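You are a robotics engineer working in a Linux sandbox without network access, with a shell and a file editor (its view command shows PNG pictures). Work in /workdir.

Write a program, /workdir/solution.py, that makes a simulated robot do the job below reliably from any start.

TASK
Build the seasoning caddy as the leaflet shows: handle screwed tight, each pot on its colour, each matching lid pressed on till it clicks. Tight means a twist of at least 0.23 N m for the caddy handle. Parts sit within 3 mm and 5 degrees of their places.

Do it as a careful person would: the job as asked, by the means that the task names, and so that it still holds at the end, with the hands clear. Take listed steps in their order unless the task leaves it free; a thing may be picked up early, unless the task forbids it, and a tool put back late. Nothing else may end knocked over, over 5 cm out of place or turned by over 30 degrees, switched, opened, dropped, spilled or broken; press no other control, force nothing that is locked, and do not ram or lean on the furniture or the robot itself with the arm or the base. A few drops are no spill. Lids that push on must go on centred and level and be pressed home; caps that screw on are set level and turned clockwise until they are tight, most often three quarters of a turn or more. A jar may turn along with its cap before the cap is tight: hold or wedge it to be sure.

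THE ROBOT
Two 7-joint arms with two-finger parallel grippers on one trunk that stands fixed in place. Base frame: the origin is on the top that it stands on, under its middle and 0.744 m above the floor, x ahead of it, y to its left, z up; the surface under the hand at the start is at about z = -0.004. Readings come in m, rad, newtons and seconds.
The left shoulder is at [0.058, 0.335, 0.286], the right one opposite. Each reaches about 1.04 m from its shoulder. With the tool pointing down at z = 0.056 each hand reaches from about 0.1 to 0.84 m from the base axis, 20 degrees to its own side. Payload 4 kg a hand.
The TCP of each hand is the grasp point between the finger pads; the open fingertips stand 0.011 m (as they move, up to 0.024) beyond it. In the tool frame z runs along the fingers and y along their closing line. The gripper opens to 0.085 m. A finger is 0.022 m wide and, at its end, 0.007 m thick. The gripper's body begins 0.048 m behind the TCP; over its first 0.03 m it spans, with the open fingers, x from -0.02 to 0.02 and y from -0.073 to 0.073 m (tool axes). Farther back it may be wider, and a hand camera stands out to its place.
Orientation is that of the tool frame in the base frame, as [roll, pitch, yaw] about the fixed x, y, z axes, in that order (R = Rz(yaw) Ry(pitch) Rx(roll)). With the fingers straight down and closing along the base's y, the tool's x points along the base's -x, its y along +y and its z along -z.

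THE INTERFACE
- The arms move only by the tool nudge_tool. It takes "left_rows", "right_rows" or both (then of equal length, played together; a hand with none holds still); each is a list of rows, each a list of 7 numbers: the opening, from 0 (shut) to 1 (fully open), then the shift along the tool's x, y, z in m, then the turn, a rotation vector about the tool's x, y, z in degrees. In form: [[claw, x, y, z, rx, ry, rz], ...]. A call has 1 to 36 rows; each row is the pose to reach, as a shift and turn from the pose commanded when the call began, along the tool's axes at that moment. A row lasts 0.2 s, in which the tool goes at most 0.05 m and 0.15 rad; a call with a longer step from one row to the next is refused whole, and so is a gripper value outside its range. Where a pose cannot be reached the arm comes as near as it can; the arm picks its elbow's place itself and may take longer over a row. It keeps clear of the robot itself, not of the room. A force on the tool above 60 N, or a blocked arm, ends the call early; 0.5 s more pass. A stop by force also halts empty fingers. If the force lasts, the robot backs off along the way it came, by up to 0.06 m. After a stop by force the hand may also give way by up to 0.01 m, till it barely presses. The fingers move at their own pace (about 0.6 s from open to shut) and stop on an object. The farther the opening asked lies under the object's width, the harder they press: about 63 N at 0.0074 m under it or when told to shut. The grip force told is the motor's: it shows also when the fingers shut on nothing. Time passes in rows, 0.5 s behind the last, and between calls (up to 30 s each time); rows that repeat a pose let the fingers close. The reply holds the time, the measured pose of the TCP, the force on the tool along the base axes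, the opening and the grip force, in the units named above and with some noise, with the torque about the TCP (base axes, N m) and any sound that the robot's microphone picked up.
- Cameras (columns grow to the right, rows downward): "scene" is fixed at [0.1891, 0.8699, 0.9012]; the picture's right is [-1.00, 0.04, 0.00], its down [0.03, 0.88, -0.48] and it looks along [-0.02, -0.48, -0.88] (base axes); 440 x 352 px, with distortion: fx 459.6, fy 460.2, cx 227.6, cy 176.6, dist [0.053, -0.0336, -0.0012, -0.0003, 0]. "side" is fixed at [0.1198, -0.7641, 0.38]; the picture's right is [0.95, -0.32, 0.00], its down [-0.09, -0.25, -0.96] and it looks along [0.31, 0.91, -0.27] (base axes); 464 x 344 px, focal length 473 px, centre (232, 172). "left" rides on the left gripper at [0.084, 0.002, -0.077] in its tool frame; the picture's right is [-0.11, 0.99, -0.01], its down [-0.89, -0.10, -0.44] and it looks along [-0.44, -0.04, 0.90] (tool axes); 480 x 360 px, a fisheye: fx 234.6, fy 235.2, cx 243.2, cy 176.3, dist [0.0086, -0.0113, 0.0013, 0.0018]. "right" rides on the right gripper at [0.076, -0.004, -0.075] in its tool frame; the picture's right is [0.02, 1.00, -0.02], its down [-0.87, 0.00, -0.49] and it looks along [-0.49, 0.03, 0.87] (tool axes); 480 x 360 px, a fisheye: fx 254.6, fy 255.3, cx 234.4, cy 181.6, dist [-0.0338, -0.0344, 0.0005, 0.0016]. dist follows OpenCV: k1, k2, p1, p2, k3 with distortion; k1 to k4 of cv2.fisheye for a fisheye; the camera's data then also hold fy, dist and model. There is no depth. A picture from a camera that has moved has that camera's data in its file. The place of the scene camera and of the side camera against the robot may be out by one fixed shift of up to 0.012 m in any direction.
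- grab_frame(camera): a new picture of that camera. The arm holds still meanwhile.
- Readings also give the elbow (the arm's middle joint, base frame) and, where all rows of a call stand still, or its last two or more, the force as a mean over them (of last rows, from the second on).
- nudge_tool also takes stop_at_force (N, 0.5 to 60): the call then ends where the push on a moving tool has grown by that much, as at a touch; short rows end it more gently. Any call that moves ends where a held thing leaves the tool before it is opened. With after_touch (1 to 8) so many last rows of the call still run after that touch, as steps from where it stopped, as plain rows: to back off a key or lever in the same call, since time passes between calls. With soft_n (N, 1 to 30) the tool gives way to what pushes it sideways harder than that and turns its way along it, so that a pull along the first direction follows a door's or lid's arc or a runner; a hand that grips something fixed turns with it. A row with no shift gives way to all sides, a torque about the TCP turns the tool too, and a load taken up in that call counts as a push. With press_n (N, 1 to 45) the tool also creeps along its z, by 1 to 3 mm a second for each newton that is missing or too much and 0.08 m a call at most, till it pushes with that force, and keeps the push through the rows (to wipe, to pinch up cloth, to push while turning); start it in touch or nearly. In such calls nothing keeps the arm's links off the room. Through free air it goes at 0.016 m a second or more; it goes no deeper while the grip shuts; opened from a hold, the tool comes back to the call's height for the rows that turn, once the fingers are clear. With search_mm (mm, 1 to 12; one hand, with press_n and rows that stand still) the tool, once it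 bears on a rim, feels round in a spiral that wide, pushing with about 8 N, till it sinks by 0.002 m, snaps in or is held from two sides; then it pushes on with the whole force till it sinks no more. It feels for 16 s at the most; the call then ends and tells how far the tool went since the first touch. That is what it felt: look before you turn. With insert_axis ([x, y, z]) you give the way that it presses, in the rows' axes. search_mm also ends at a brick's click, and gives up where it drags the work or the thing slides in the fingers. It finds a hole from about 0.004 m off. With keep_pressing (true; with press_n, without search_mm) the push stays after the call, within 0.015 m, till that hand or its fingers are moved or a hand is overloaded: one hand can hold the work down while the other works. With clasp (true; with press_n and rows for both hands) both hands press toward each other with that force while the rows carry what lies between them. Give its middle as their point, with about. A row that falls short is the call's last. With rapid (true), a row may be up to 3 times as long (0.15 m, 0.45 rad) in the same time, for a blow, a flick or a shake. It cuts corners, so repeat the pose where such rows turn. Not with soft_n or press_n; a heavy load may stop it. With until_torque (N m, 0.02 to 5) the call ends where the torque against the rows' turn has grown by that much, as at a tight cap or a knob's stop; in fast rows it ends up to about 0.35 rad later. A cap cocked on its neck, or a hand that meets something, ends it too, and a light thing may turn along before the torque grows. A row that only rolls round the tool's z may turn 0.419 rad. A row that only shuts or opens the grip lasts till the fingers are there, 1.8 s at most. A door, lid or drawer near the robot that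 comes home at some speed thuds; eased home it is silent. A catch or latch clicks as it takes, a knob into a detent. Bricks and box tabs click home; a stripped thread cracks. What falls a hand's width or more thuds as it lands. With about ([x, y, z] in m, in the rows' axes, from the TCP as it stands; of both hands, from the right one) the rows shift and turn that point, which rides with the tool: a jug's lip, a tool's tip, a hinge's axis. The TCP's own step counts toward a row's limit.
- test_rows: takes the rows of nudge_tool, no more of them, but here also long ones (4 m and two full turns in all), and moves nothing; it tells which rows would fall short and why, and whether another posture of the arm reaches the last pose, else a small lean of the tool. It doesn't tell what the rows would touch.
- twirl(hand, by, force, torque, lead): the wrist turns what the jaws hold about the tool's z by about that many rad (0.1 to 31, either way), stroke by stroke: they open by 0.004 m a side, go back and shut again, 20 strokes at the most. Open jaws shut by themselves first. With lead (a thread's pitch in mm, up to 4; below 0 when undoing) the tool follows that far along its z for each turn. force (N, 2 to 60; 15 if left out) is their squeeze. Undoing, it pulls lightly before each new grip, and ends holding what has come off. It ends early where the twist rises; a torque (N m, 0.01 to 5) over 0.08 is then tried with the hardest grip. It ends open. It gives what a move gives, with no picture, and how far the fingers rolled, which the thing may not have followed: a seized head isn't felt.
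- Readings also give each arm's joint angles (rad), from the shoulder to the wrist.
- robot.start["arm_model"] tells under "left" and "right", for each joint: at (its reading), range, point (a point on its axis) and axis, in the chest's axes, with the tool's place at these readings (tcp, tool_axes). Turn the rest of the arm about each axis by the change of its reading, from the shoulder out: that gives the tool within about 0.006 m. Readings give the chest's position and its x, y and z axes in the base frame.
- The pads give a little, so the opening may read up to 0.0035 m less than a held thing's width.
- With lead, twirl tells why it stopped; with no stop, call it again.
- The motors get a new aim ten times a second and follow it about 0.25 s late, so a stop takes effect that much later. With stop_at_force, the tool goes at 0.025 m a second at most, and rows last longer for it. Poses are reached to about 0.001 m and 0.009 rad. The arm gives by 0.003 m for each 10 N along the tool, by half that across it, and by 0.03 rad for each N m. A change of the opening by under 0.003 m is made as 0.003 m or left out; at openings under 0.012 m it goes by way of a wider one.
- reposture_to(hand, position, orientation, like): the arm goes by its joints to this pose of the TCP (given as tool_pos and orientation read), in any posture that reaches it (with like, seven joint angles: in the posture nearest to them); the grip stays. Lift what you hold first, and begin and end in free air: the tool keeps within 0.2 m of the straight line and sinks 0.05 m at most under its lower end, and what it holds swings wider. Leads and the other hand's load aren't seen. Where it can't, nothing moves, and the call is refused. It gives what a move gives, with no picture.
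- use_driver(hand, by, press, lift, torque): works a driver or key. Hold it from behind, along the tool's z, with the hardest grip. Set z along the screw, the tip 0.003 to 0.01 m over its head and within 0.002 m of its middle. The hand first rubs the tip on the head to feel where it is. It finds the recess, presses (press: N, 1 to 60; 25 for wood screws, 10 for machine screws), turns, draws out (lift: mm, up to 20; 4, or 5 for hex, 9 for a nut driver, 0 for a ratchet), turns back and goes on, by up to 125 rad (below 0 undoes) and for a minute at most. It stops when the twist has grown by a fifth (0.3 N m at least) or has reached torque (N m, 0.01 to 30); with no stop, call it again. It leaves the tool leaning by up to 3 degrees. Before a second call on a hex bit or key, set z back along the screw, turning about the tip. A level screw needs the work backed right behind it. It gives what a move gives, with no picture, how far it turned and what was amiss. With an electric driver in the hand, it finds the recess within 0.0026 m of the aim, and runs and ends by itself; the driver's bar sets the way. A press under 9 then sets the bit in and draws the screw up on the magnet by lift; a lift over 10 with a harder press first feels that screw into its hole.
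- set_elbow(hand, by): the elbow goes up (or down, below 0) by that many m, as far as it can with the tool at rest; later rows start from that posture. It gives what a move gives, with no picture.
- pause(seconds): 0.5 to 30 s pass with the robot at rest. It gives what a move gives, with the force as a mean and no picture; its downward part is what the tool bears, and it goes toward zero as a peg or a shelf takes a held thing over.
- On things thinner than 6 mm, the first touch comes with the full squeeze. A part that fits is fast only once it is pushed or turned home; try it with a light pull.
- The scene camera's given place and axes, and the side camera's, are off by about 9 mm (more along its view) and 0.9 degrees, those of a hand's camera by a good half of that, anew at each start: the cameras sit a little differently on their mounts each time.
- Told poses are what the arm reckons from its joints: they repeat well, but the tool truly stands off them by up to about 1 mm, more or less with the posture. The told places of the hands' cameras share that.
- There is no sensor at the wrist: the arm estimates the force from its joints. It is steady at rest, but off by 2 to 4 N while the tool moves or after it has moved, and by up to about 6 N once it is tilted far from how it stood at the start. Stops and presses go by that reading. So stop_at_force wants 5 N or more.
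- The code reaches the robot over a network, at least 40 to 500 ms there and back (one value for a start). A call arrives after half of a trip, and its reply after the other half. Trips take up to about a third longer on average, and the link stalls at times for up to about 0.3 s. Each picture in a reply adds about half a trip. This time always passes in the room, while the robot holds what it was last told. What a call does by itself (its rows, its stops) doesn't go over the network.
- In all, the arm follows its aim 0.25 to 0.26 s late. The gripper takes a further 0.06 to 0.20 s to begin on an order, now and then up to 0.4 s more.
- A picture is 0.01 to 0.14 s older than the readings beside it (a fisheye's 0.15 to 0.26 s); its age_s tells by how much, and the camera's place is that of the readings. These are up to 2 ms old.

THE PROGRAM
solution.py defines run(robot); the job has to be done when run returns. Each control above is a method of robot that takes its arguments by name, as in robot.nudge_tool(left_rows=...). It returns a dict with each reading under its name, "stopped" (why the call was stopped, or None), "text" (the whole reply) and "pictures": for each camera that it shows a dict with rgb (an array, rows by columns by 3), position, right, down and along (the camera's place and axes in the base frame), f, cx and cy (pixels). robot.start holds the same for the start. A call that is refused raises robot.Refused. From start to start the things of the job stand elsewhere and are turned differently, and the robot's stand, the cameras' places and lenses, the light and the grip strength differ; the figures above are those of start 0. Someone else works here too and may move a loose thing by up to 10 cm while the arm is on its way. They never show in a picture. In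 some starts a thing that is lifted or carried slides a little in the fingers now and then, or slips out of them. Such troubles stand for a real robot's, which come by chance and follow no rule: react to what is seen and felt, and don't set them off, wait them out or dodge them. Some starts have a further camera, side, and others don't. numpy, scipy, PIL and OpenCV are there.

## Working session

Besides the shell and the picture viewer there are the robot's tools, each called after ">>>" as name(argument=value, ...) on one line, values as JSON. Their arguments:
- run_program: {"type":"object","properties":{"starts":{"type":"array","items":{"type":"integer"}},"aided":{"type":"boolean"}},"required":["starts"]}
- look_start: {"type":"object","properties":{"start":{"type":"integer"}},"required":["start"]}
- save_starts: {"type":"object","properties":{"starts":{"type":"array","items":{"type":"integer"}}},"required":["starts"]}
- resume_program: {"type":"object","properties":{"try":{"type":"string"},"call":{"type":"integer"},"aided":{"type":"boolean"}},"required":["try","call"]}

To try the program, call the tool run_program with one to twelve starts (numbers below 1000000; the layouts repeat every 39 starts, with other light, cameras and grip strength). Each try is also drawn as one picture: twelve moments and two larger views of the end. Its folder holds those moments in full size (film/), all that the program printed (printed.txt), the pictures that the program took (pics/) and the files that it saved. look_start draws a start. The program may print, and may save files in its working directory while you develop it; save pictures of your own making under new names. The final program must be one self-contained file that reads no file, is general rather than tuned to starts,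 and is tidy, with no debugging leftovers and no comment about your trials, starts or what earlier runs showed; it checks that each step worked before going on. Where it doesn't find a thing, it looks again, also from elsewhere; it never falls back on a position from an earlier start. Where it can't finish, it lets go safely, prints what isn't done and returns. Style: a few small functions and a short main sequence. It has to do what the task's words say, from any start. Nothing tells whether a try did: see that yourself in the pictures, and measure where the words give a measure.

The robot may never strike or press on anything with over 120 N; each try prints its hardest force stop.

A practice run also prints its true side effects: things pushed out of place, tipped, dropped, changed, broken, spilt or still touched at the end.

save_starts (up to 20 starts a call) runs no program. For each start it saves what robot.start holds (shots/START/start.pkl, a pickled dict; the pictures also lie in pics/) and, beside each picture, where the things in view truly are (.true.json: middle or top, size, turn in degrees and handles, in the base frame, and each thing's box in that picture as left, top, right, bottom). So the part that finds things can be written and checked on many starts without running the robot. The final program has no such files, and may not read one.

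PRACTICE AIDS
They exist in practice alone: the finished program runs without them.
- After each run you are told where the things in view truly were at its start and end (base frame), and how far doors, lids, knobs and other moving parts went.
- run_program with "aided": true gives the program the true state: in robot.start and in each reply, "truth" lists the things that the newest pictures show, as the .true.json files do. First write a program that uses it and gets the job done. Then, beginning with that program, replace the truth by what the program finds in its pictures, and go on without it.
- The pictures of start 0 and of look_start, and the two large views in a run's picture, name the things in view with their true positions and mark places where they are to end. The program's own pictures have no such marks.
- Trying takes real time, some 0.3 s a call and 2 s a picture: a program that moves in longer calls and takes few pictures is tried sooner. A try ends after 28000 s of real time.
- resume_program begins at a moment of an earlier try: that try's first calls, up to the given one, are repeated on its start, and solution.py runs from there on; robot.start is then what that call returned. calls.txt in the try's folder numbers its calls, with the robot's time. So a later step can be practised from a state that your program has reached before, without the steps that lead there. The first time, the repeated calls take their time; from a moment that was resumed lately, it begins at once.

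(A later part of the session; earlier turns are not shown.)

View /workdir/v/a.png

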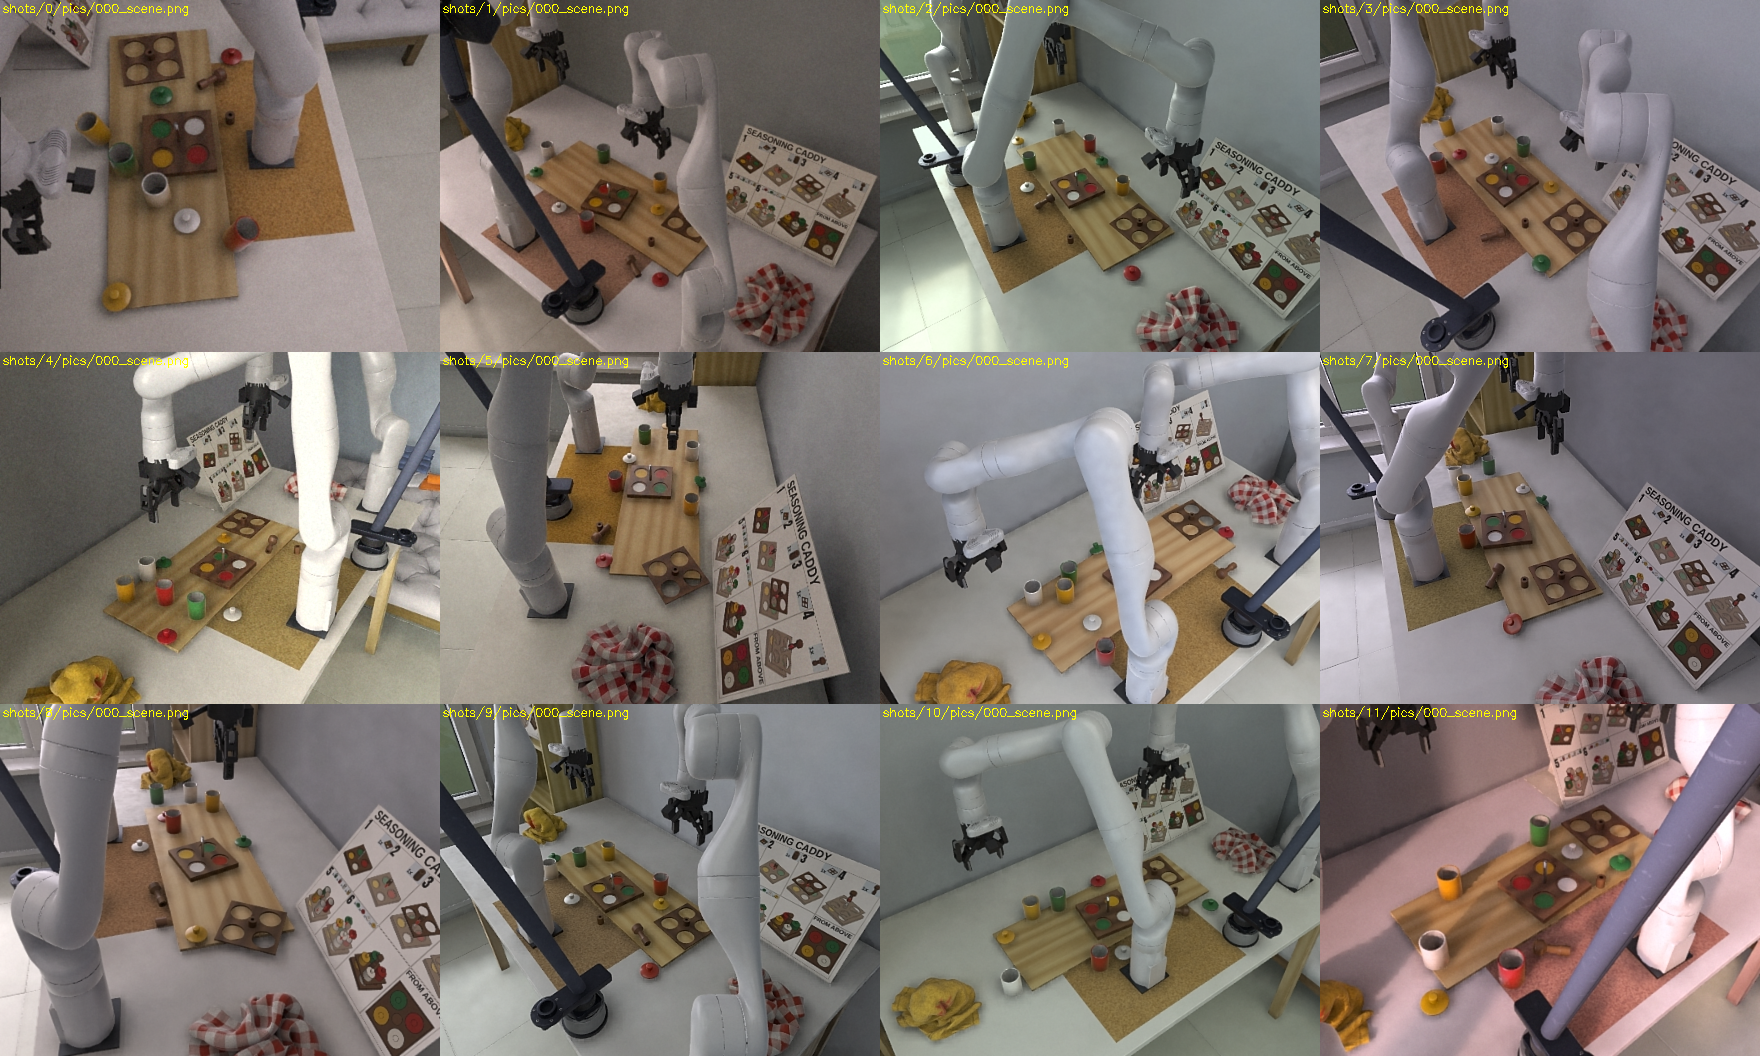

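View /workdir/v/b.png

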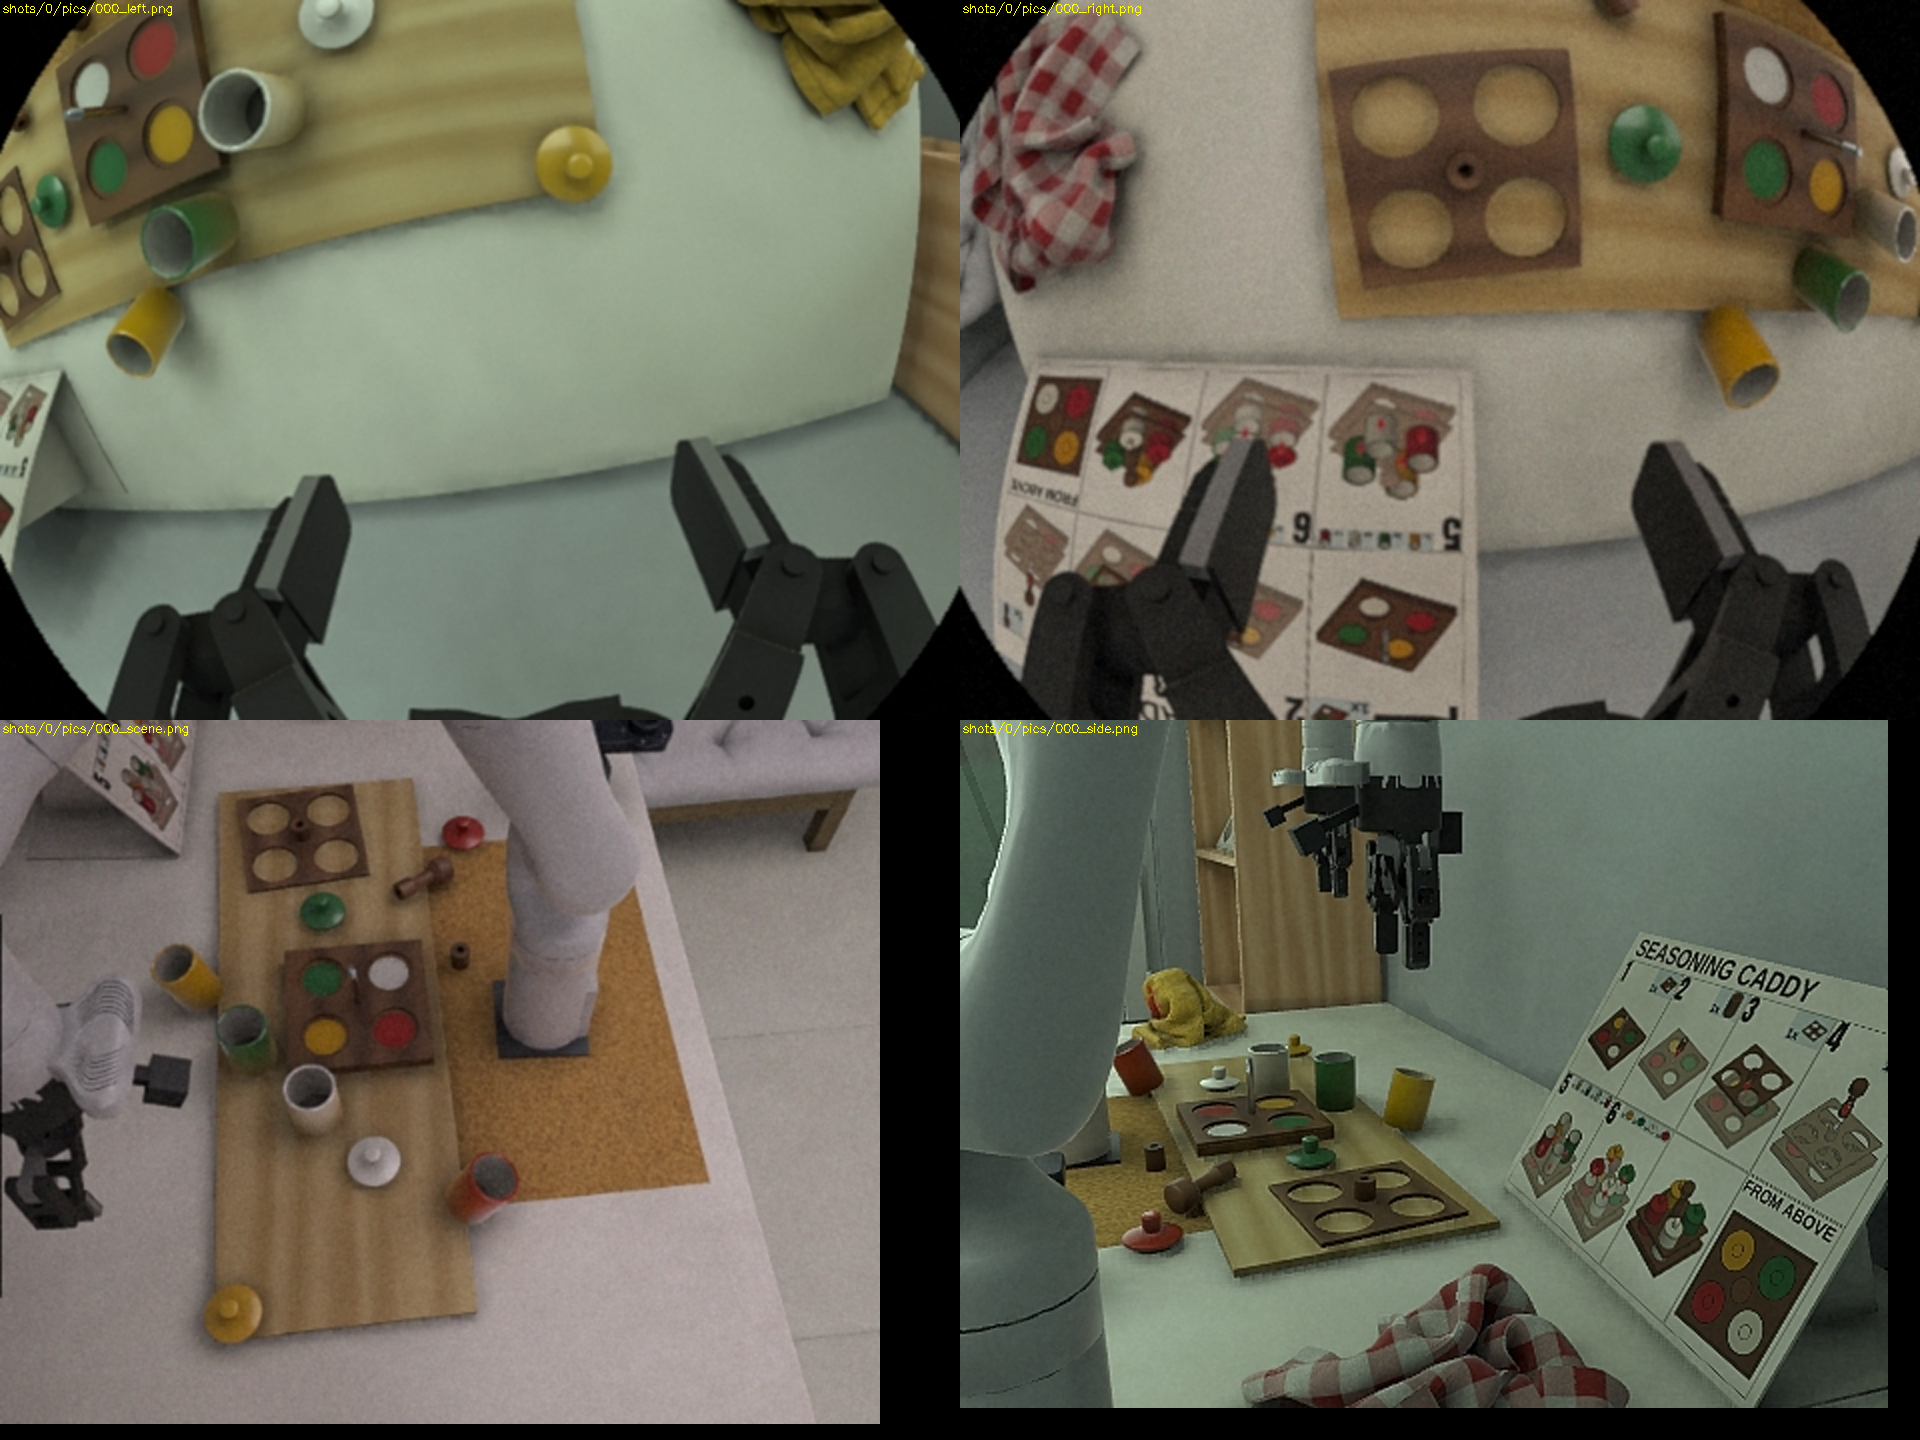

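```bash
cd /workdir; cat > tr.py <<'E'
import json,glob
def truth(s):
    T={}
    for f in glob.glob(f'shots/{s}/pics/*.true.json'):
        for t in json.load(open(f))['things']: T[t['name']]=t
    return T
if __name__=='__main__':
    A={s:truth(s) for s in range(39)}
    names=sorted({n for T in A.values() for n in T})
    print(names)
    for n in ['caddy base','wooden spacer','four hole plate','caddy handle','bamboo board']:
        print(n)
        for s,T in A.items():
            t=T.get(n)
            if t: print(' ',s,*t['centre'],'|',*t['size'],'|',t['yaw'],t['tilt'],t['foot_top_z'])
E
python3 tr.py
```

```text
['bamboo board', 'caddy base', 'caddy handle', 'caddy leaflet', 'four hole plate', 'green pot lid', 'green seasoning pot', 'red pot lid', 'red seasoning pot', 'tea towel', 'white pot lid', 'white seasoning pot', 'wooden spacer', 'yellow pot lid', 'yellow seasoning pot', 'yellow t-shirt']
caddy base
  0 0.268 0.321 0.05 | 0.157 0.157 0.088 | -86.0 0 [0.007, 0.094]
  1 0.336 0.211 0.042 | 0.14 0.14 0.078 | -74.0 0 [0.003, 0.081]
  2 0.336 -0.255 0.047 | 0.14 0.14 0.078 | -85.0 0 [0.007, 0.086]
  3 0.344 0.323 0.051 | 0.155 0.155 0.087 | -87.0 0 [0.007, 0.094]
  4 0.361 0.264 0.044 | 0.142 0.142 0.079 | -97.0 0 [0.004, 0.083]
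  5 0.309 0.115 0.047 | 0.147 0.147 0.082 | -92.0 0 [0.006, 0.088]
  6 0.324 0.082 0.046 | 0.151 0.151 0.084 | -89.0 0 [0.004, 0.088]
  7 0.322 -0.269 0.052 | 0.153 0.153 0.086 | -103.0 0 [0.009, 0.094]
  8 0.338 0.135 0.047 | 0.146 0.146 0.082 | -71.0 0 [0.006, 0.088]
  9 0.336 0.312 0.044 | 0.153 0.153 0.086 | -97.0 0 [0.002, 0.087]
  10 0.298 0.287 0.049 | 0.154 0.154 0.086 | -98.0 0 [0.006, 0.093]
  11 0.341 -0.227 0.05 | 0.16 0.16 0.09 | -80.0 0 [0.005, 0.095]
  12 0.318 0.211 0.052 | 0.152 0.152 0.085 | -99.0 0 [0.01, 0.095]
  13 0.362 0.098 0.044 | 0.155 0.155 0.087 | -105.0 0 [0.001, 0.088]
  14 0.297 0.329 0.047 | 0.143 0.143 0.08 | -78.0 0 [0.007, 0.087]
  15 0.298 -0.167 0.041 | 0.139 0.139 0.078 | -101.0 0 [0.002, 0.08]
  16 0.27 0.091 0.048 | 0.141 0.141 0.079 | -94.0 0 [0.008, 0.087]
  17 0.347 -0.18 0.047 | 0.144 0.144 0.081 | -95.0 0 [0.006, 0.087]
  18 0.328 0.319 0.054 | 0.153 0.153 0.085 | -107.0 0 [0.011, 0.096]
  19 0.285 0.327 0.048 | 0.146 0.146 0.082 | -75.0 0 [0.007, 0.089]
  20 0.24 0.091 0.054 | 0.156 0.156 0.087 | -85.0 0 [0.01, 0.097]
  21 0.319 -0.157 0.041 | 0.142 0.142 0.08 | -87.0 0 [0.001, 0.081]
  22 0.311 0.248 0.047 | 0.149 0.149 0.084 | -86.0 0 [0.005, 0.089]
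  23 0.302 -0.229 0.048 | 0.139 0.139 0.078 | -92.0 0 [0.009, 0.086]
  24 0.338 0.117 0.05 | 0.146 0.146 0.082 | -87.0 0 [0.009, 0.09]
  25 0.271 -0.339 0.048 | 0.162 0.162 0.091 | -95.0 0 [0.003, 0.093]
  26 0.352 0.244 0.047 | 0.148 0.148 0.083 | -100.0 0 [0.005, 0.089]
  27 0.311 0.247 0.047 | 0.153 0.153 0.086 | -96.0 0 [0.004, 0.09]
  28 0.319 -0.205 0.045 | 0.143 0.143 0.08 | -99.0 0 [0.005, 0.085]
  29 0.301 0.148 0.055 | 0.157 0.157 0.088 | -87.0 0 [0.011, 0.098]
  30 0.305 -0.271 0.049 | 0.156 0.156 0.087 | -99.0 0 [0.005, 0.093]
  31 0.321 0.129 0.042 | 0.144 0.144 0.081 | -95.0 0 [0.002, 0.083]
  32 0.308 -0.295 0.045 | 0.141 0.141 0.079 | -89.0 0 [0.005, 0.084]
  33 0.246 -0.212 0.054 | 0.153 0.153 0.086 | -105.0 0 [0.011, 0.097]
  34 0.245 0.048 0.051 | 0.156 0.156 0.087 | -94.0 0 [0.007, 0.094]
  35 0.312 -0.246 0.054 | 0.159 0.159 0.089 | -97.0 0 [0.01, 0.099]
  36 0.322 0.3 0.045 | 0.146 0.146 0.082 | -76.0 0 [0.004, 0.086]
  37 0.287 -0.288 0.049 | 0.162 0.162 0.091 | -84.0 0 [0.004, 0.095]
  38 0.325 -0.282 0.048 | 0.162 0.162 0.091 | -90.0 0 [0.002, 0.093]
wooden spacer
  0 0.151 0.253 0.009 | 0.022 0.022 0.027 | -83.0 0 [-0.004, 0.023]
  1 0.277 -0.011 0.015 | 0.02 0.02 0.024 | 46.0 0 [0.003, 0.027]
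  2 0.231 -0.446 0.009 | 0.02 0.02 0.024 | -11.0 0 [-0.004, 0.021]
  3 0.283 0.147 0.021 | 0.022 0.022 0.027 | -101.0 0 [0.007, 0.034]
  4 0.205 0.067 0.006 | 0.02 0.02 0.025 | -67.0 0 [-0.006, 0.018]
  5 0.16 -0.085 0.007 | 0.021 0.021 0.025 | 85.0 0 [-0.005, 0.02]
  6 0.214 0.216 0.006 | 0.021 0.021 0.026 | 107.0 0 [-0.007, 0.019]
  7 0.297 -0.506 0.022 | 0.021 0.021 0.026 | -1.0 0 [0.009, 0.035]
  8 0.207 -0.09 0.005 | 0.02 0.02 0.025 | 95.0 90 [-0.008, 0.018]
  9 0.221 0.234 0.005 | 0.021 0.021 0.027 | 40.0 0 [-0.009, 0.018]
  10 0.242 0.052 0.02 | 0.022 0.022 0.027 | -23.0 0 [0.006, 0.033]
  11 0.276 -0.346 0.019 | 0.022 0.022 0.028 | -59.0 0 [0.005, 0.032]
  12 0.17 0.266 0.012 | 0.021 0.021 0.026 | 54.0 0 [-0.001, 0.025]
  13 0.353 0.245 0.014 | 0.022 0.022 0.027 | -142.0 0 [0.001, 0.028]
  14 0.185 0.239 0.008 | 0.02 0.02 0.025 | -104.0 0 [-0.004, 0.021]
  15 0.234 -0.061 0.014 | 0.019 0.019 0.024 | 99.0 0 [0.002, 0.026]
  16 0.216 -0.069 0.02 | 0.02 0.02 0.024 | 40.0 0 [0.008, 0.033]
  17 0.205 -0.269 0.008 | 0.02 0.02 0.025 | 96.0 0 [-0.004, 0.021]
  18 0.265 0.135 0.024 | 0.021 0.021 0.026 | -113.0 0 [0.011, 0.037]
  19 0.262 0.103 0.02 | 0.02 0.02 0.025 | 134.0 0 [0.007, 0.032]
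  20 0.21 -0.017 0.024 | 0.022 0.022 0.027 | -152.0 0 [0.01, 0.037]
  21 0.206 -0.124 0.003 | 0.02 0.02 0.025 | 31.0 0 [-0.01, 0.015]
  22 0.24 0.138 0.018 | 0.021 0.021 0.026 | 73.0 0 [0.005, 0.031]
  23 0.166 -0.202 0.01 | 0.019 0.019 0.024 | 71.0 0 [-0.002, 0.022]
  24 0.186 -0.011 0.007 | 0.02 0.02 0.025 | 89.0 90 [-0.006, 0.021]
  25 0.144 -0.268 0.007 | 0.023 0.023 0.028 | 176.0 0 [-0.007, 0.021]
  26 0.18 0.356 0.007 | 0.021 0.021 0.026 | -134.0 0 [-0.005, 0.02]
  27 0.233 0.091 0.018 | 0.021 0.021 0.027 | -37.0 0 [0.004, 0.031]
  28 0.235 -0.373 0.018 | 0.02 0.02 0.025 | 5.0 0 [0.005, 0.03]
  29 0.168 0.014 0.01 | 0.022 0.022 0.027 | 78.0 90 [-0.004, 0.024]
  30 0.187 -0.153 0.009 | 0.022 0.022 0.027 | 158.0 0 [-0.005, 0.022]
  31 0.225 -0.042 0.001 | 0.02 0.02 0.025 | -94.0 90 [-0.012, 0.014]
  32 0.179 -0.273 0.007 | 0.02 0.02 0.024 | -179.0 0 [-0.005, 0.019]
  33 0.128 -0.393 0.013 | 0.021 0.021 0.027 | -67.0 0 [0.0, 0.027]
  34 0.084 -0.174 0.01 | 0.022 0.022 0.027 | -97.0 0 [-0.004, 0.023]
  35 0.172 -0.224 0.013 | 0.022 0.022 0.027 | -62.0 0 [-0.001, 0.027]
  36 0.236 0.157 0.017 | 0.02 0.02 0.025 | 121.0 0 [0.004, 0.029]
  37 0.187 -0.509 0.007 | 0.023 0.023 0.028 | 83.0 0 [-0.007, 0.021]
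  38 0.259 -0.461 0.016 | 0.023 0.023 0.028 | 100.0 0 [0.002, 0.031]
four hole plate
  0 0.339 0.066 0.019 | 0.149 0.149 0.025 | 99.0 0 [0.007, 0.032]
  1 0.426 -0.046 0.014 | 0.132 0.132 0.022 | 5.0 0 [0.003, 0.026]
  2 0.444 -0.493 0.019 | 0.133 0.133 0.022 | 105.0 0 [0.007, 0.03]
  3 0.407 0.051 0.02 | 0.147 0.147 0.025 | -178.0 0 [0.007, 0.032]
  4 0.421 0.006 0.015 | 0.134 0.134 0.023 | 174.0 0 [0.004, 0.027]
  5 0.394 -0.246 0.017 | 0.139 0.139 0.024 | 30.0 0 [0.006, 0.029]
  6 0.376 -0.235 0.016 | 0.143 0.143 0.024 | 82.0 0 [0.004, 0.028]
  7 0.403 -0.52 0.021 | 0.145 0.145 0.024 | -90.0 0 [0.009, 0.033]
  8 0.413 -0.139 0.018 | 0.139 0.139 0.023 | -118.0 0 [0.006, 0.03]
  9 0.402 0.032 0.014 | 0.145 0.145 0.024 | 85.0 0 [0.002, 0.026]
  10 0.357 0.04 0.019 | 0.146 0.146 0.025 | -7.0 0 [0.006, 0.031]
  11 0.442 -0.479 0.017 | 0.152 0.152 0.026 | -179.0 0 [0.005, 0.03]
  12 0.382 0.027 0.022 | 0.144 0.144 0.024 | 1.0 0 [0.01, 0.034]
  13 0.378 -0.166 0.013 | 0.147 0.147 0.025 | 10.0 0 [0.001, 0.026]
  14 0.36 0.019 0.018 | 0.135 0.135 0.023 | -36.0 0 [0.007, 0.03]
  15 0.38 -0.475 0.013 | 0.131 0.131 0.022 | 10.0 0 [0.002, 0.024]
  16 0.315 -0.162 0.019 | 0.133 0.133 0.022 | -175.0 0 [0.008, 0.031]
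  17 0.412 -0.482 0.018 | 0.136 0.136 0.023 | -111.0 0 [0.006, 0.03]
  18 0.401 0.028 0.023 | 0.144 0.144 0.024 | 82.0 0 [0.011, 0.035]
  19 0.377 0.08 0.019 | 0.138 0.138 0.023 | 97.0 0 [0.007, 0.03]
  20 0.327 -0.174 0.023 | 0.148 0.148 0.025 | 88.0 0 [0.01, 0.035]
  21 0.416 -0.433 0.013 | 0.135 0.135 0.023 | 170.0 0 [0.001, 0.024]
  22 0.405 0.016 0.017 | 0.141 0.141 0.024 | 90.0 0 [0.005, 0.029]
  23 0.369 -0.461 0.02 | 0.131 0.131 0.022 | -163.0 0 [0.009, 0.031]
  24 0.394 -0.135 0.02 | 0.138 0.138 0.023 | 93.0 0 [0.009, 0.032]
  25 0.331 -0.596 0.016 | 0.153 0.153 0.026 | -11.0 0 [0.003, 0.029]
  26 0.397 0.015 0.017 | 0.141 0.141 0.024 | -171.0 0 [0.006, 0.029]
  27 0.381 0.013 0.017 | 0.145 0.145 0.025 | -73.0 0 [0.004, 0.029]
  28 0.373 -0.552 0.014 | 0.135 0.135 0.023 | 20.0 6 [-0.006, 0.033]
  29 0.355 -0.178 0.023 | 0.149 0.149 0.025 | 176.0 0 [0.011, 0.036]
  30 0.373 -0.51 0.018 | 0.148 0.148 0.025 | 6.0 0 [0.005, 0.03]
  31 0.422 -0.114 0.013 | 0.136 0.136 0.023 | 2.0 0 [0.002, 0.025]
  32 0.393 -0.526 0.016 | 0.133 0.133 0.022 | 97.0 0 [0.005, 0.028]
  33 0.333 -0.5 0.023 | 0.145 0.145 0.025 | 87.0 0 [0.011, 0.035]
  34 0.261 -0.324 0.018 | 0.147 0.147 0.025 | 172.0 7 [-0.004, 0.04]
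  35 0.377 -0.543 0.022 | 0.15 0.15 0.025 | -84.0 0 [0.01, 0.035]
  36 0.388 0.074 0.016 | 0.138 0.138 0.023 | 9.0 0 [0.004, 0.027]
  37 0.395 -0.525 0.017 | 0.154 0.154 0.026 | -175.0 0 [0.004, 0.03]
  38 0.413 -0.635 0.013 | 0.153 0.153 0.026 | 109.0 5 [-0.008, 0.035]
caddy handle
  0 0.19 0.142 0.015 | 0.033 0.033 0.077 | 138.0 96 [-0.012, 0.042]
  1 0.18 -0.023 0.005 | 0.03 0.03 0.069 | 169.0 83 [-0.018, 0.029]
  2 0.213 -0.269 0.014 | 0.03 0.03 0.069 | -113.0 75 [-0.014, 0.043]
  3 0.186 0.18 0.011 | 0.033 0.033 0.076 | -97.0 83 [-0.015, 0.037]
  4 0.282 0.094 0.017 | 0.03 0.03 0.07 | 173.0 83 [-0.006, 0.041]
  5 0.168 -0.111 0.008 | 0.031 0.031 0.073 | -33.0 84 [-0.017, 0.033]
  6 0.155 -0.139 0.007 | 0.032 0.032 0.074 | -167.0 83 [-0.018, 0.032]
  7 0.229 -0.448 0.019 | 0.033 0.033 0.075 | -77.0 73 [-0.013, 0.051]
  8 0.205 0.007 0.009 | 0.031 0.031 0.072 | -149.0 83 [-0.015, 0.034]
  9 0.265 0.088 0.016 | 0.033 0.033 0.075 | -104.0 84 [-0.004, 0.036]
  10 0.177 0.1 0.015 | 0.033 0.033 0.076 | -122.0 96 [-0.006, 0.035]
  11 0.184 -0.137 0.009 | 0.034 0.034 0.079 | 145.0 84 [-0.018, 0.036]
  12 0.117 0.054 0.013 | 0.032 0.032 0.075 | 99.0 84 [-0.008, 0.034]
  13 0.234 0.078 0.01 | 0.033 0.033 0.076 | -160.0 96 [-0.011, 0.03]
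  14 0.321 0.209 0.02 | 0.03 0.03 0.07 | 20.0 84 [0.001, 0.039]
  15 0.202 -0.375 0.01 | 0.03 0.03 0.068 | 162.0 98 [-0.01, 0.029]
  16 0.139 -0.12 0.015 | 0.03 0.03 0.069 | -113.0 98 [-0.006, 0.037]
  17 0.249 -0.329 0.019 | 0.031 0.031 0.071 | 78.0 82 [-0.004, 0.042]
  18 0.234 0.174 0.019 | 0.033 0.033 0.075 | 110.0 97 [-0.003, 0.042]
  19 0.184 0.184 0.015 | 0.031 0.031 0.072 | 118.0 97 [-0.007, 0.037]
  20 0.065 -0.183 0.014 | 0.033 0.033 0.077 | -113.0 83 [-0.012, 0.04]
  21 0.201 -0.405 0.004 | 0.03 0.03 0.07 | -118.0 84 [-0.02, 0.028]
  22 0.257 0.05 0.019 | 0.032 0.032 0.074 | -109.0 83 [-0.006, 0.044]
  23 0.12 -0.379 0.011 | 0.03 0.03 0.068 | 5.0 84 [-0.013, 0.035]
  24 0.28 -0.03 0.022 | 0.031 0.031 0.072 | -48.0 83 [-0.002, 0.047]
  25 0.267 -0.445 0.018 | 0.035 0.035 0.08 | 86.0 83 [-0.009, 0.045]
  26 0.208 0.106 0.013 | 0.032 0.032 0.073 | -111.0 97 [-0.01, 0.036]
  27 0.118 0.227 0.008 | 0.033 0.033 0.076 | -16.0 83 [-0.018, 0.034]
  28 0.184 -0.198 0.008 | 0.03 0.03 0.07 | -148.0 83 [-0.016, 0.031]
  29 0.173 0.127 0.014 | 0.033 0.033 0.077 | -151.0 83 [-0.012, 0.04]
  30 0.231 -0.507 0.02 | 0.033 0.033 0.077 | -164.0 83 [-0.006, 0.046]
  31 0.251 -0.117 0.01 | 0.031 0.031 0.071 | 180.0 97 [-0.012, 0.031]
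  32 0.223 -0.419 0.017 | 0.03 0.03 0.069 | 95.0 82 [-0.004, 0.039]
  33 0.102 -0.45 0.014 | 0.033 0.033 0.076 | 130.0 83 [-0.011, 0.04]
  34 0.125 -0.057 0.016 | 0.033 0.033 0.077 | 160.0 96 [-0.007, 0.039]
  35 0.164 -0.425 0.014 | 0.034 0.034 0.078 | -130.0 83 [-0.013, 0.04]
  36 0.142 0.137 0.007 | 0.031 0.031 0.072 | 129.0 84 [-0.012, 0.027]
  37 0.26 -0.473 0.019 | 0.035 0.035 0.08 | -152.0 83 [-0.008, 0.046]
  38 0.204 -0.39 0.013 | 0.035 0.035 0.08 | 149.0 75 [-0.016, 0.042]
bamboo board
  0 0.3 0.323 0.001 | 0.695 0.25 0.011 | -86.0 0 [-0.004, 0.006]
  1 0.372 0.193 -0.002 | 0.669 0.265 0.011 | -91.0 0 [-0.007, 0.003]
  2 0.37 -0.252 0.002 | 0.65 0.258 0.011 | -85.0 0 [-0.004, 0.007]
  3 0.368 0.316 0.002 | 0.691 0.265 0.011 | -91.0 0 [-0.003, 0.007]
  4 0.4 0.259 -0.001 | 0.648 0.258 0.01 | -96.0 0 [-0.006, 0.004]
  5 0.347 0.09 0.0 | 0.69 0.256 0.011 | -92.0 0 [-0.005, 0.006]
  6 0.352 0.095 -0.001 | 0.699 0.266 0.011 | -93.0 0 [-0.007, 0.004]
  7 0.359 -0.28 0.004 | 0.659 0.259 0.01 | -90.0 0 [-0.002, 0.009]
  8 0.349 0.154 0.001 | 0.655 0.269 0.011 | -85.0 0 [-0.004, 0.006]
  9 0.382 0.299 -0.004 | 0.675 0.256 0.01 | -93.0 0 [-0.009, 0.002]
  10 0.319 0.279 0.001 | 0.678 0.25 0.011 | -91.0 0 [-0.004, 0.006]
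  11 0.374 -0.23 -0.001 | 0.666 0.254 0.011 | -85.0 0 [-0.006, 0.005]
  12 0.339 0.208 0.004 | 0.687 0.26 0.011 | -89.0 0 [-0.001, 0.01]
  13 0.376 0.109 -0.004 | 0.685 0.252 0.01 | -95.0 0 [-0.01, 0.001]
  14 0.346 0.318 0.001 | 0.647 0.261 0.011 | -88.0 0 [-0.004, 0.007]
  15 0.335 -0.175 -0.003 | 0.683 0.263 0.01 | -92.0 0 [-0.008, 0.002]
  16 0.3 0.108 0.003 | 0.693 0.254 0.011 | -94.0 0 [-0.003, 0.008]
  17 0.356 -0.169 0.001 | 0.652 0.255 0.011 | -86.0 0 [-0.004, 0.006]
  18 0.372 0.289 0.005 | 0.676 0.262 0.011 | -96.0 0 [0.0, 0.011]
  19 0.321 0.313 0.002 | 0.646 0.254 0.011 | -87.0 0 [-0.003, 0.007]
  20 0.284 0.085 0.005 | 0.674 0.266 0.011 | -91.0 0 [-0.001, 0.01]
  21 0.363 -0.166 -0.004 | 0.657 0.265 0.011 | -89.0 0 [-0.01, 0.001]
  22 0.345 0.251 0.0 | 0.681 0.267 0.01 | -86.0 0 [-0.005, 0.005]
  23 0.334 -0.23 0.004 | 0.689 0.252 0.011 | -92.0 0 [-0.002, 0.009]
  24 0.356 0.11 0.003 | 0.699 0.266 0.011 | -94.0 0 [-0.002, 0.009]
  25 0.305 -0.342 -0.002 | 0.697 0.259 0.01 | -95.0 0 [-0.007, 0.003]
  26 0.358 0.239 0.0 | 0.653 0.251 0.011 | -91.0 0 [-0.005, 0.005]
  27 0.331 0.248 -0.001 | 0.65 0.265 0.01 | -89.0 0 [-0.006, 0.004]
  28 0.334 -0.184 0.0 | 0.684 0.262 0.011 | -84.0 0 [-0.006, 0.005]
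  29 0.33 0.131 0.005 | 0.658 0.257 0.011 | -93.0 0 [0.0, 0.011]
  30 0.326 -0.263 0.0 | 0.651 0.255 0.01 | -90.0 0 [-0.005, 0.005]
  31 0.36 0.124 -0.003 | 0.667 0.251 0.01 | -85.0 0 [-0.008, 0.002]
  32 0.332 -0.295 0.0 | 0.666 0.263 0.011 | -86.0 0 [-0.005, 0.005]
  33 0.284 -0.229 0.005 | 0.682 0.26 0.011 | -91.0 0 [0.0, 0.011]
  34 0.28 0.025 0.002 | 0.676 0.262 0.011 | -96.0 0 [-0.004, 0.007]
  35 0.344 -0.256 0.004 | 0.671 0.256 0.011 | -87.0 0 [-0.001, 0.01]
  36 0.336 0.31 -0.001 | 0.648 0.253 0.011 | -87.0 0 [-0.007, 0.004]
  37 0.32 -0.285 -0.002 | 0.66 0.258 0.01 | -84.0 0 [-0.007, 0.004]
  38 0.358 -0.282 -0.003 | 0.659 0.257 0.011 | -90.0 0 [-0.008, 0.002]
```

```bash
cd /workdir; python3 -c "
from tr import *
import pickle
for s in range(39):
    T=truth(s)
    o=[]
    for k in ['seasoning pot','pot lid']:
      for c in ['red','white','green','yellow']:
        t=T.get(c+' '+k)
        o.append('%s(%.2f,%.2f,t%d)'%(c[0],*t['centre'][:2],t['tilt']) if t else '-')
      o.append(str(T['green '+k]['size'][1:]))
    print(s,*o)
print([ (truth(s).get('caddy leaflet',{}).get('centre')) for s in range(0,39,4)])
"
```

```text
0 r(0.14,0.55,t23) w(0.31,0.45,t0) g(0.38,0.37,t0) y(0.45,0.29,t15) [0.052, 0.065] r(0.14,0.06,t0) w(0.25,0.51,t0) g(0.31,0.18,t0) y(0.38,0.66,t0) [0.054, 0.03]
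1 r(0.21,0.19,t0) w(0.38,0.55,t0) g(0.48,0.37,t0) y(0.48,0.12,t0) [0.047, 0.058] r(0.20,-0.11,t0) w(0.22,0.32,t0) g(0.28,0.50,t0) y(0.40,0.06,t0) [0.048, 0.027]
2 r(0.47,-0.07,t0) w(0.41,0.10,t0) g(0.23,-0.07,t0) y(0.47,-0.34,t0) [0.047, 0.058] r(0.34,-0.63,t0) w(0.18,-0.17,t0) g(0.48,-0.16,t0) y(0.23,0.12,t0) [0.048, 0.027]
3 r(0.20,0.54,t0) w(0.47,0.56,t0) g(0.48,0.40,t0) y(0.32,0.69,t14) [0.052, 0.064] r(0.28,0.54,t0) w(0.36,0.45,t0) g(0.24,0.02,t0) y(0.45,0.21,t0) [0.053, 0.03]
4 r(0.43,0.46,t0) w(0.54,0.40,t0) g(0.33,0.47,t0) y(0.54,0.50,t0) [0.047, 0.059] r(0.35,0.57,t0) w(0.25,0.42,t0) g(0.53,0.33,t0) y(0.43,0.13,t0) [0.049, 0.027]
5 r(0.19,0.10,t0) w(0.45,0.26,t0) g(0.28,0.35,t0) y(0.44,-0.01,t0) [0.049, 0.061] r(0.19,-0.21,t7) w(0.23,0.24,t0) g(0.48,0.12,t32) y(0.36,0.46,t7) [0.051, 0.028]
6 r(0.20,0.34,t0) w(0.47,0.36,t0) g(0.46,0.24,t0) y(0.41,0.29,t0) [0.05, 0.062] r(0.26,-0.27,t7) w(0.29,0.29,t0) g(0.49,0.09,t27) y(0.34,0.43,t0) [0.052, 0.029]
7 r(0.20,-0.27,t0) w(0.24,0.07,t16) g(0.38,0.11,t0) y(0.26,-0.01,t0) [0.051, 0.063] r(0.22,-0.61,t26) w(0.46,-0.08,t0) g(0.50,-0.17,t28) y(0.25,-0.14,t0) [0.053, 0.03]
8 r(0.27,0.32,t0) w(0.35,0.52,t0) g(0.23,0.53,t0) y(0.41,0.43,t0) [0.049, 0.061] r(0.25,0.39,t0) w(0.17,0.24,t0) g(0.47,0.20,t0) y(0.28,-0.15,t0) [0.05, 0.028]
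9 r(0.46,0.20,t0) w(0.24,0.56,t0) g(0.35,0.54,t0) y(0.46,0.49,t0) [0.051, 0.063] r(0.20,-0.01,t0) w(0.21,0.39,t0) g(0.29,0.63,t0) y(0.41,0.15,t0) [0.053, 0.03]
10 r(0.16,0.42,t0) w(0.24,0.66,t0) g(0.43,0.39,t0) y(0.45,0.48,t0) [0.051, 0.064] r(0.44,0.22,t0) w(0.15,0.34,t0) g(0.14,-0.01,t0) y(0.41,0.59,t0) [0.053, 0.03]
11 r(0.18,-0.03,t0) w(0.29,0.08,t0) g(0.49,-0.31,t0) y(0.45,-0.03,t0) [0.053, 0.066] r(0.33,-0.61,t0) w(0.40,-0.36,t0) g(0.30,-0.43,t0) y(0.21,0.12,t0) [0.055, 0.031]
12 r(0.18,0.39,t0) w(0.37,0.45,t0) g(0.40,0.54,t0) y(0.46,0.37,t0) [0.051, 0.063] r(0.18,-0.08,t0) w(0.30,0.44,t0) g(0.48,0.17,t23) y(0.31,0.58,t0) [0.052, 0.029]
13 r(0.24,0.34,t0) w(0.47,0.48,t0) g(0.47,0.39,t0) y(0.31,0.43,t0) [0.052, 0.064] r(0.24,-0.23,t27) w(0.22,0.14,t0) g(0.52,0.18,t22) y(0.53,0.29,t21) [0.053, 0.03]
14 r(0.18,0.49,t0) w(0.30,0.60,t0) g(0.28,0.69,t0) y(0.17,0.66,t0) [0.048, 0.059] r(0.21,-0.04,t0) w(0.31,0.46,t0) g(0.45,0.43,t0) y(0.43,0.50,t0) [0.049, 0.028]
15 r(0.23,0.08,t0) w(0.26,0.19,t0) g(0.47,0.06,t0) y(0.41,-0.04,t0) [0.046, 0.057] r(0.43,-0.36,t0) w(0.16,-0.12,t0) g(0.23,-0.53,t7) y(0.34,0.15,t0) [0.048, 0.027]
16 r(0.16,0.31,t0) w(0.30,0.48,t0) g(0.41,0.28,t0) y(0.30,0.38,t0) [0.047, 0.058] r(0.19,-0.25,t8) w(0.15,-0.03,t27) g(0.44,0.03,t22) y(0.41,0.36,t0) [0.048, 0.027]
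17 r(0.24,0.06,t0) w(0.39,0.11,t0) g(0.27,0.21,t0) y(0.37,0.20,t0) [0.048, 0.059] r(0.24,-0.53,t0) w(0.24,-0.05,t0) g(0.44,-0.02,t0) y(0.19,0.17,t0) [0.05, 0.028]
18 r(0.21,0.43,t0) w(0.51,0.47,t0) g(0.50,0.25,t0) y(0.31,0.58,t0) [0.051, 0.063] r(0.23,-0.06,t7) w(0.38,0.16,t0) g(0.31,0.48,t0) y(0.31,0.67,t0) [0.052, 0.029]
19 r(0.27,0.51,t0) w(0.37,0.63,t0) g(0.35,0.50,t0) y(0.49,0.42,t0) [0.049, 0.06] r(0.20,-0.05,t0) w(0.20,0.44,t0) g(0.35,0.19,t0) y(0.21,0.70,t0) [0.05, 0.028]
20 r(0.16,0.27,t0) w(0.41,0.16,t0) g(0.35,0.25,t0) y(0.33,0.42,t0) [0.052, 0.065] r(0.18,-0.22,t0) w(0.11,0.15,t0) g(0.40,-0.01,t0) y(0.20,0.45,t6) [0.054, 0.03]
21 r(0.17,0.05,t90) w(0.42,0.15,t0) g(0.29,0.19,t0) y(0.40,0.04,t0) [0.047, 0.059] r(0.27,-0.48,t0) w(0.40,-0.29,t0) g(0.34,0.07,t0) y(0.48,-0.04,t0) [0.049, 0.027]
22 r(0.18,0.32,t0) w(0.22,0.61,t0) g(0.34,0.42,t0) y(0.45,0.36,t0) [0.05, 0.062] r(0.24,-0.12,t6) w(0.40,0.54,t0) g(0.27,0.43,t0) y(0.45,0.18,t0) [0.051, 0.029]
23 r(0.16,0.01,t90) w(0.24,0.15,t0) g(0.45,-0.31,t0) y(0.44,0.04,t0) [0.046, 0.057] r(0.14,-0.53,t0) w(0.18,-0.28,t0) g(0.43,-0.11,t0) y(0.39,0.17,t0) [0.048, 0.027]
24 r(0.20,0.23,t0) w(0.47,0.30,t0) g(0.43,0.42,t0) y(0.47,0.21,t0) [0.049, 0.06] r(0.21,-0.16,t0) w(0.19,0.34,t0) g(0.40,0.31,t0) y(0.45,0.01,t0) [0.05, 0.028]
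25 r(0.24,-0.15,t0) w(0.41,0.02,t16) g(0.32,-0.00,t0) y(0.39,-0.24,t0) [0.054, 0.067] r(0.18,-0.69,t24) w(0.14,-0.08,t0) g(0.37,-0.47,t0) y(0.45,-0.33,t21) [0.056, 0.031]
26 r(0.44,0.54,t0) w(0.35,0.36,t0) g(0.43,0.43,t0) y(0.55,0.16,t90) [0.05, 0.061] r(0.22,-0.04,t25) w(0.19,0.45,t0) g(0.51,0.27,t17) y(0.32,0.58,t30) [0.051, 0.029]
27 r(0.20,0.44,t0) w(0.44,0.15,t0) g(0.32,0.39,t0) y(0.39,0.48,t0) [0.051, 0.063] r(0.22,-0.13,t0) w(0.24,0.38,t0) g(0.46,0.40,t0) y(0.34,0.12,t0) [0.053, 0.03]
28 r(0.14,0.01,t0) w(0.40,0.07,t0) g(0.42,-0.05,t0) y(0.39,0.13,t0) [0.048, 0.059] r(0.20,-0.52,t0) w(0.14,-0.07,t0) g(0.47,-0.30,t0) y(0.17,0.12,t0) [0.049, 0.028]
29 r(0.17,0.24,t0) w(0.39,0.50,t0) g(0.18,0.39,t0) y(0.48,0.17,t20) [0.052, 0.065] r(0.22,-0.21,t17) w(0.37,0.27,t0) g(0.29,0.30,t0) y(0.43,0.03,t0) [0.054, 0.03]
30 r(0.43,-0.07,t0) w(0.33,0.12,t0) g(0.43,0.05,t0) y(0.23,-0.06,t0) [0.052, 0.064] r(0.24,-0.61,t15) w(0.17,-0.41,t15) g(0.44,-0.17,t0) y(0.35,-0.15,t0) [0.054, 0.03]
31 r(0.21,0.02,t0) w(0.45,0.29,t0) g(0.44,0.18,t0) y(0.41,0.41,t0) [0.048, 0.06] r(0.47,0.09,t0) w(0.19,0.25,t0) g(0.32,0.34,t0) y(0.29,-0.21,t0) [0.05, 0.028]
32 r(0.16,-0.21,t0) w(0.44,-0.20,t0) g(0.42,-0.10,t0) y(0.42,0.01,t0) [0.047, 0.058] r(0.46,-0.38,t0) w(0.28,0.01,t0) g(0.22,-0.57,t0) y(0.28,-0.13,t0) [0.048, 0.027]
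33 r(0.21,0.02,t0) w(0.41,-0.01,t0) g(0.15,0.13,t17) y(0.26,0.14,t0) [0.051, 0.063] r(0.39,-0.28,t0) w(0.12,0.02,t0) g(0.16,-0.60,t0) y(0.43,-0.15,t26) [0.053, 0.03]
34 r(0.12,0.05,t0) w(0.39,0.12,t0) g(0.39,0.27,t0) y(0.25,0.40,t0) [0.052, 0.064] r(0.26,-0.17,t0) w(0.24,0.29,t0) g(0.23,0.17,t0) y(0.13,-0.26,t0) [0.054, 0.03]
35 r(0.18,-0.30,t0) w(0.32,0.07,t0) g(0.44,-0.12,t0) y(0.43,-0.04,t0) [0.053, 0.066] r(0.17,-0.55,t0) w(0.18,-0.07,t6) g(0.46,-0.37,t0) y(0.41,0.06,t0) [0.055, 0.031]
36 r(0.23,0.52,t0) w(0.29,0.66,t0) g(0.21,0.62,t0) y(0.40,0.63,t0) [0.049, 0.06] r(0.48,0.22,t23) w(0.17,0.53,t0) g(0.35,0.18,t0) y(0.44,0.49,t0) [0.05, 0.028]
37 r(0.25,0.03,t0) w(0.17,-0.07,t0) g(0.31,-0.16,t0) y(0.48,-0.27,t12) [0.054, 0.067] r(0.25,-0.66,t0) w(0.13,-0.18,t0) g(0.35,-0.41,t0) y(0.35,0.08,t0) [0.056, 0.031]
38 r(0.19,-0.04,t0) w(0.43,-0.01,t0) g(0.46,-0.10,t0) y(0.32,0.04,t0) [0.054, 0.067] r(0.21,-0.56,t5) w(0.20,-0.11,t0) g(0.51,-0.43,t18) y(0.48,-0.24,t0) [0.056, 0.031]
[[0.583, -0.125, 0.125], None, None, [0.592, -0.246, 0.13], None, None, None, [0.639, -0.603, 0.137], [0.619, -0.701, 0.132], [0.621, -0.135, 0.135]]
```

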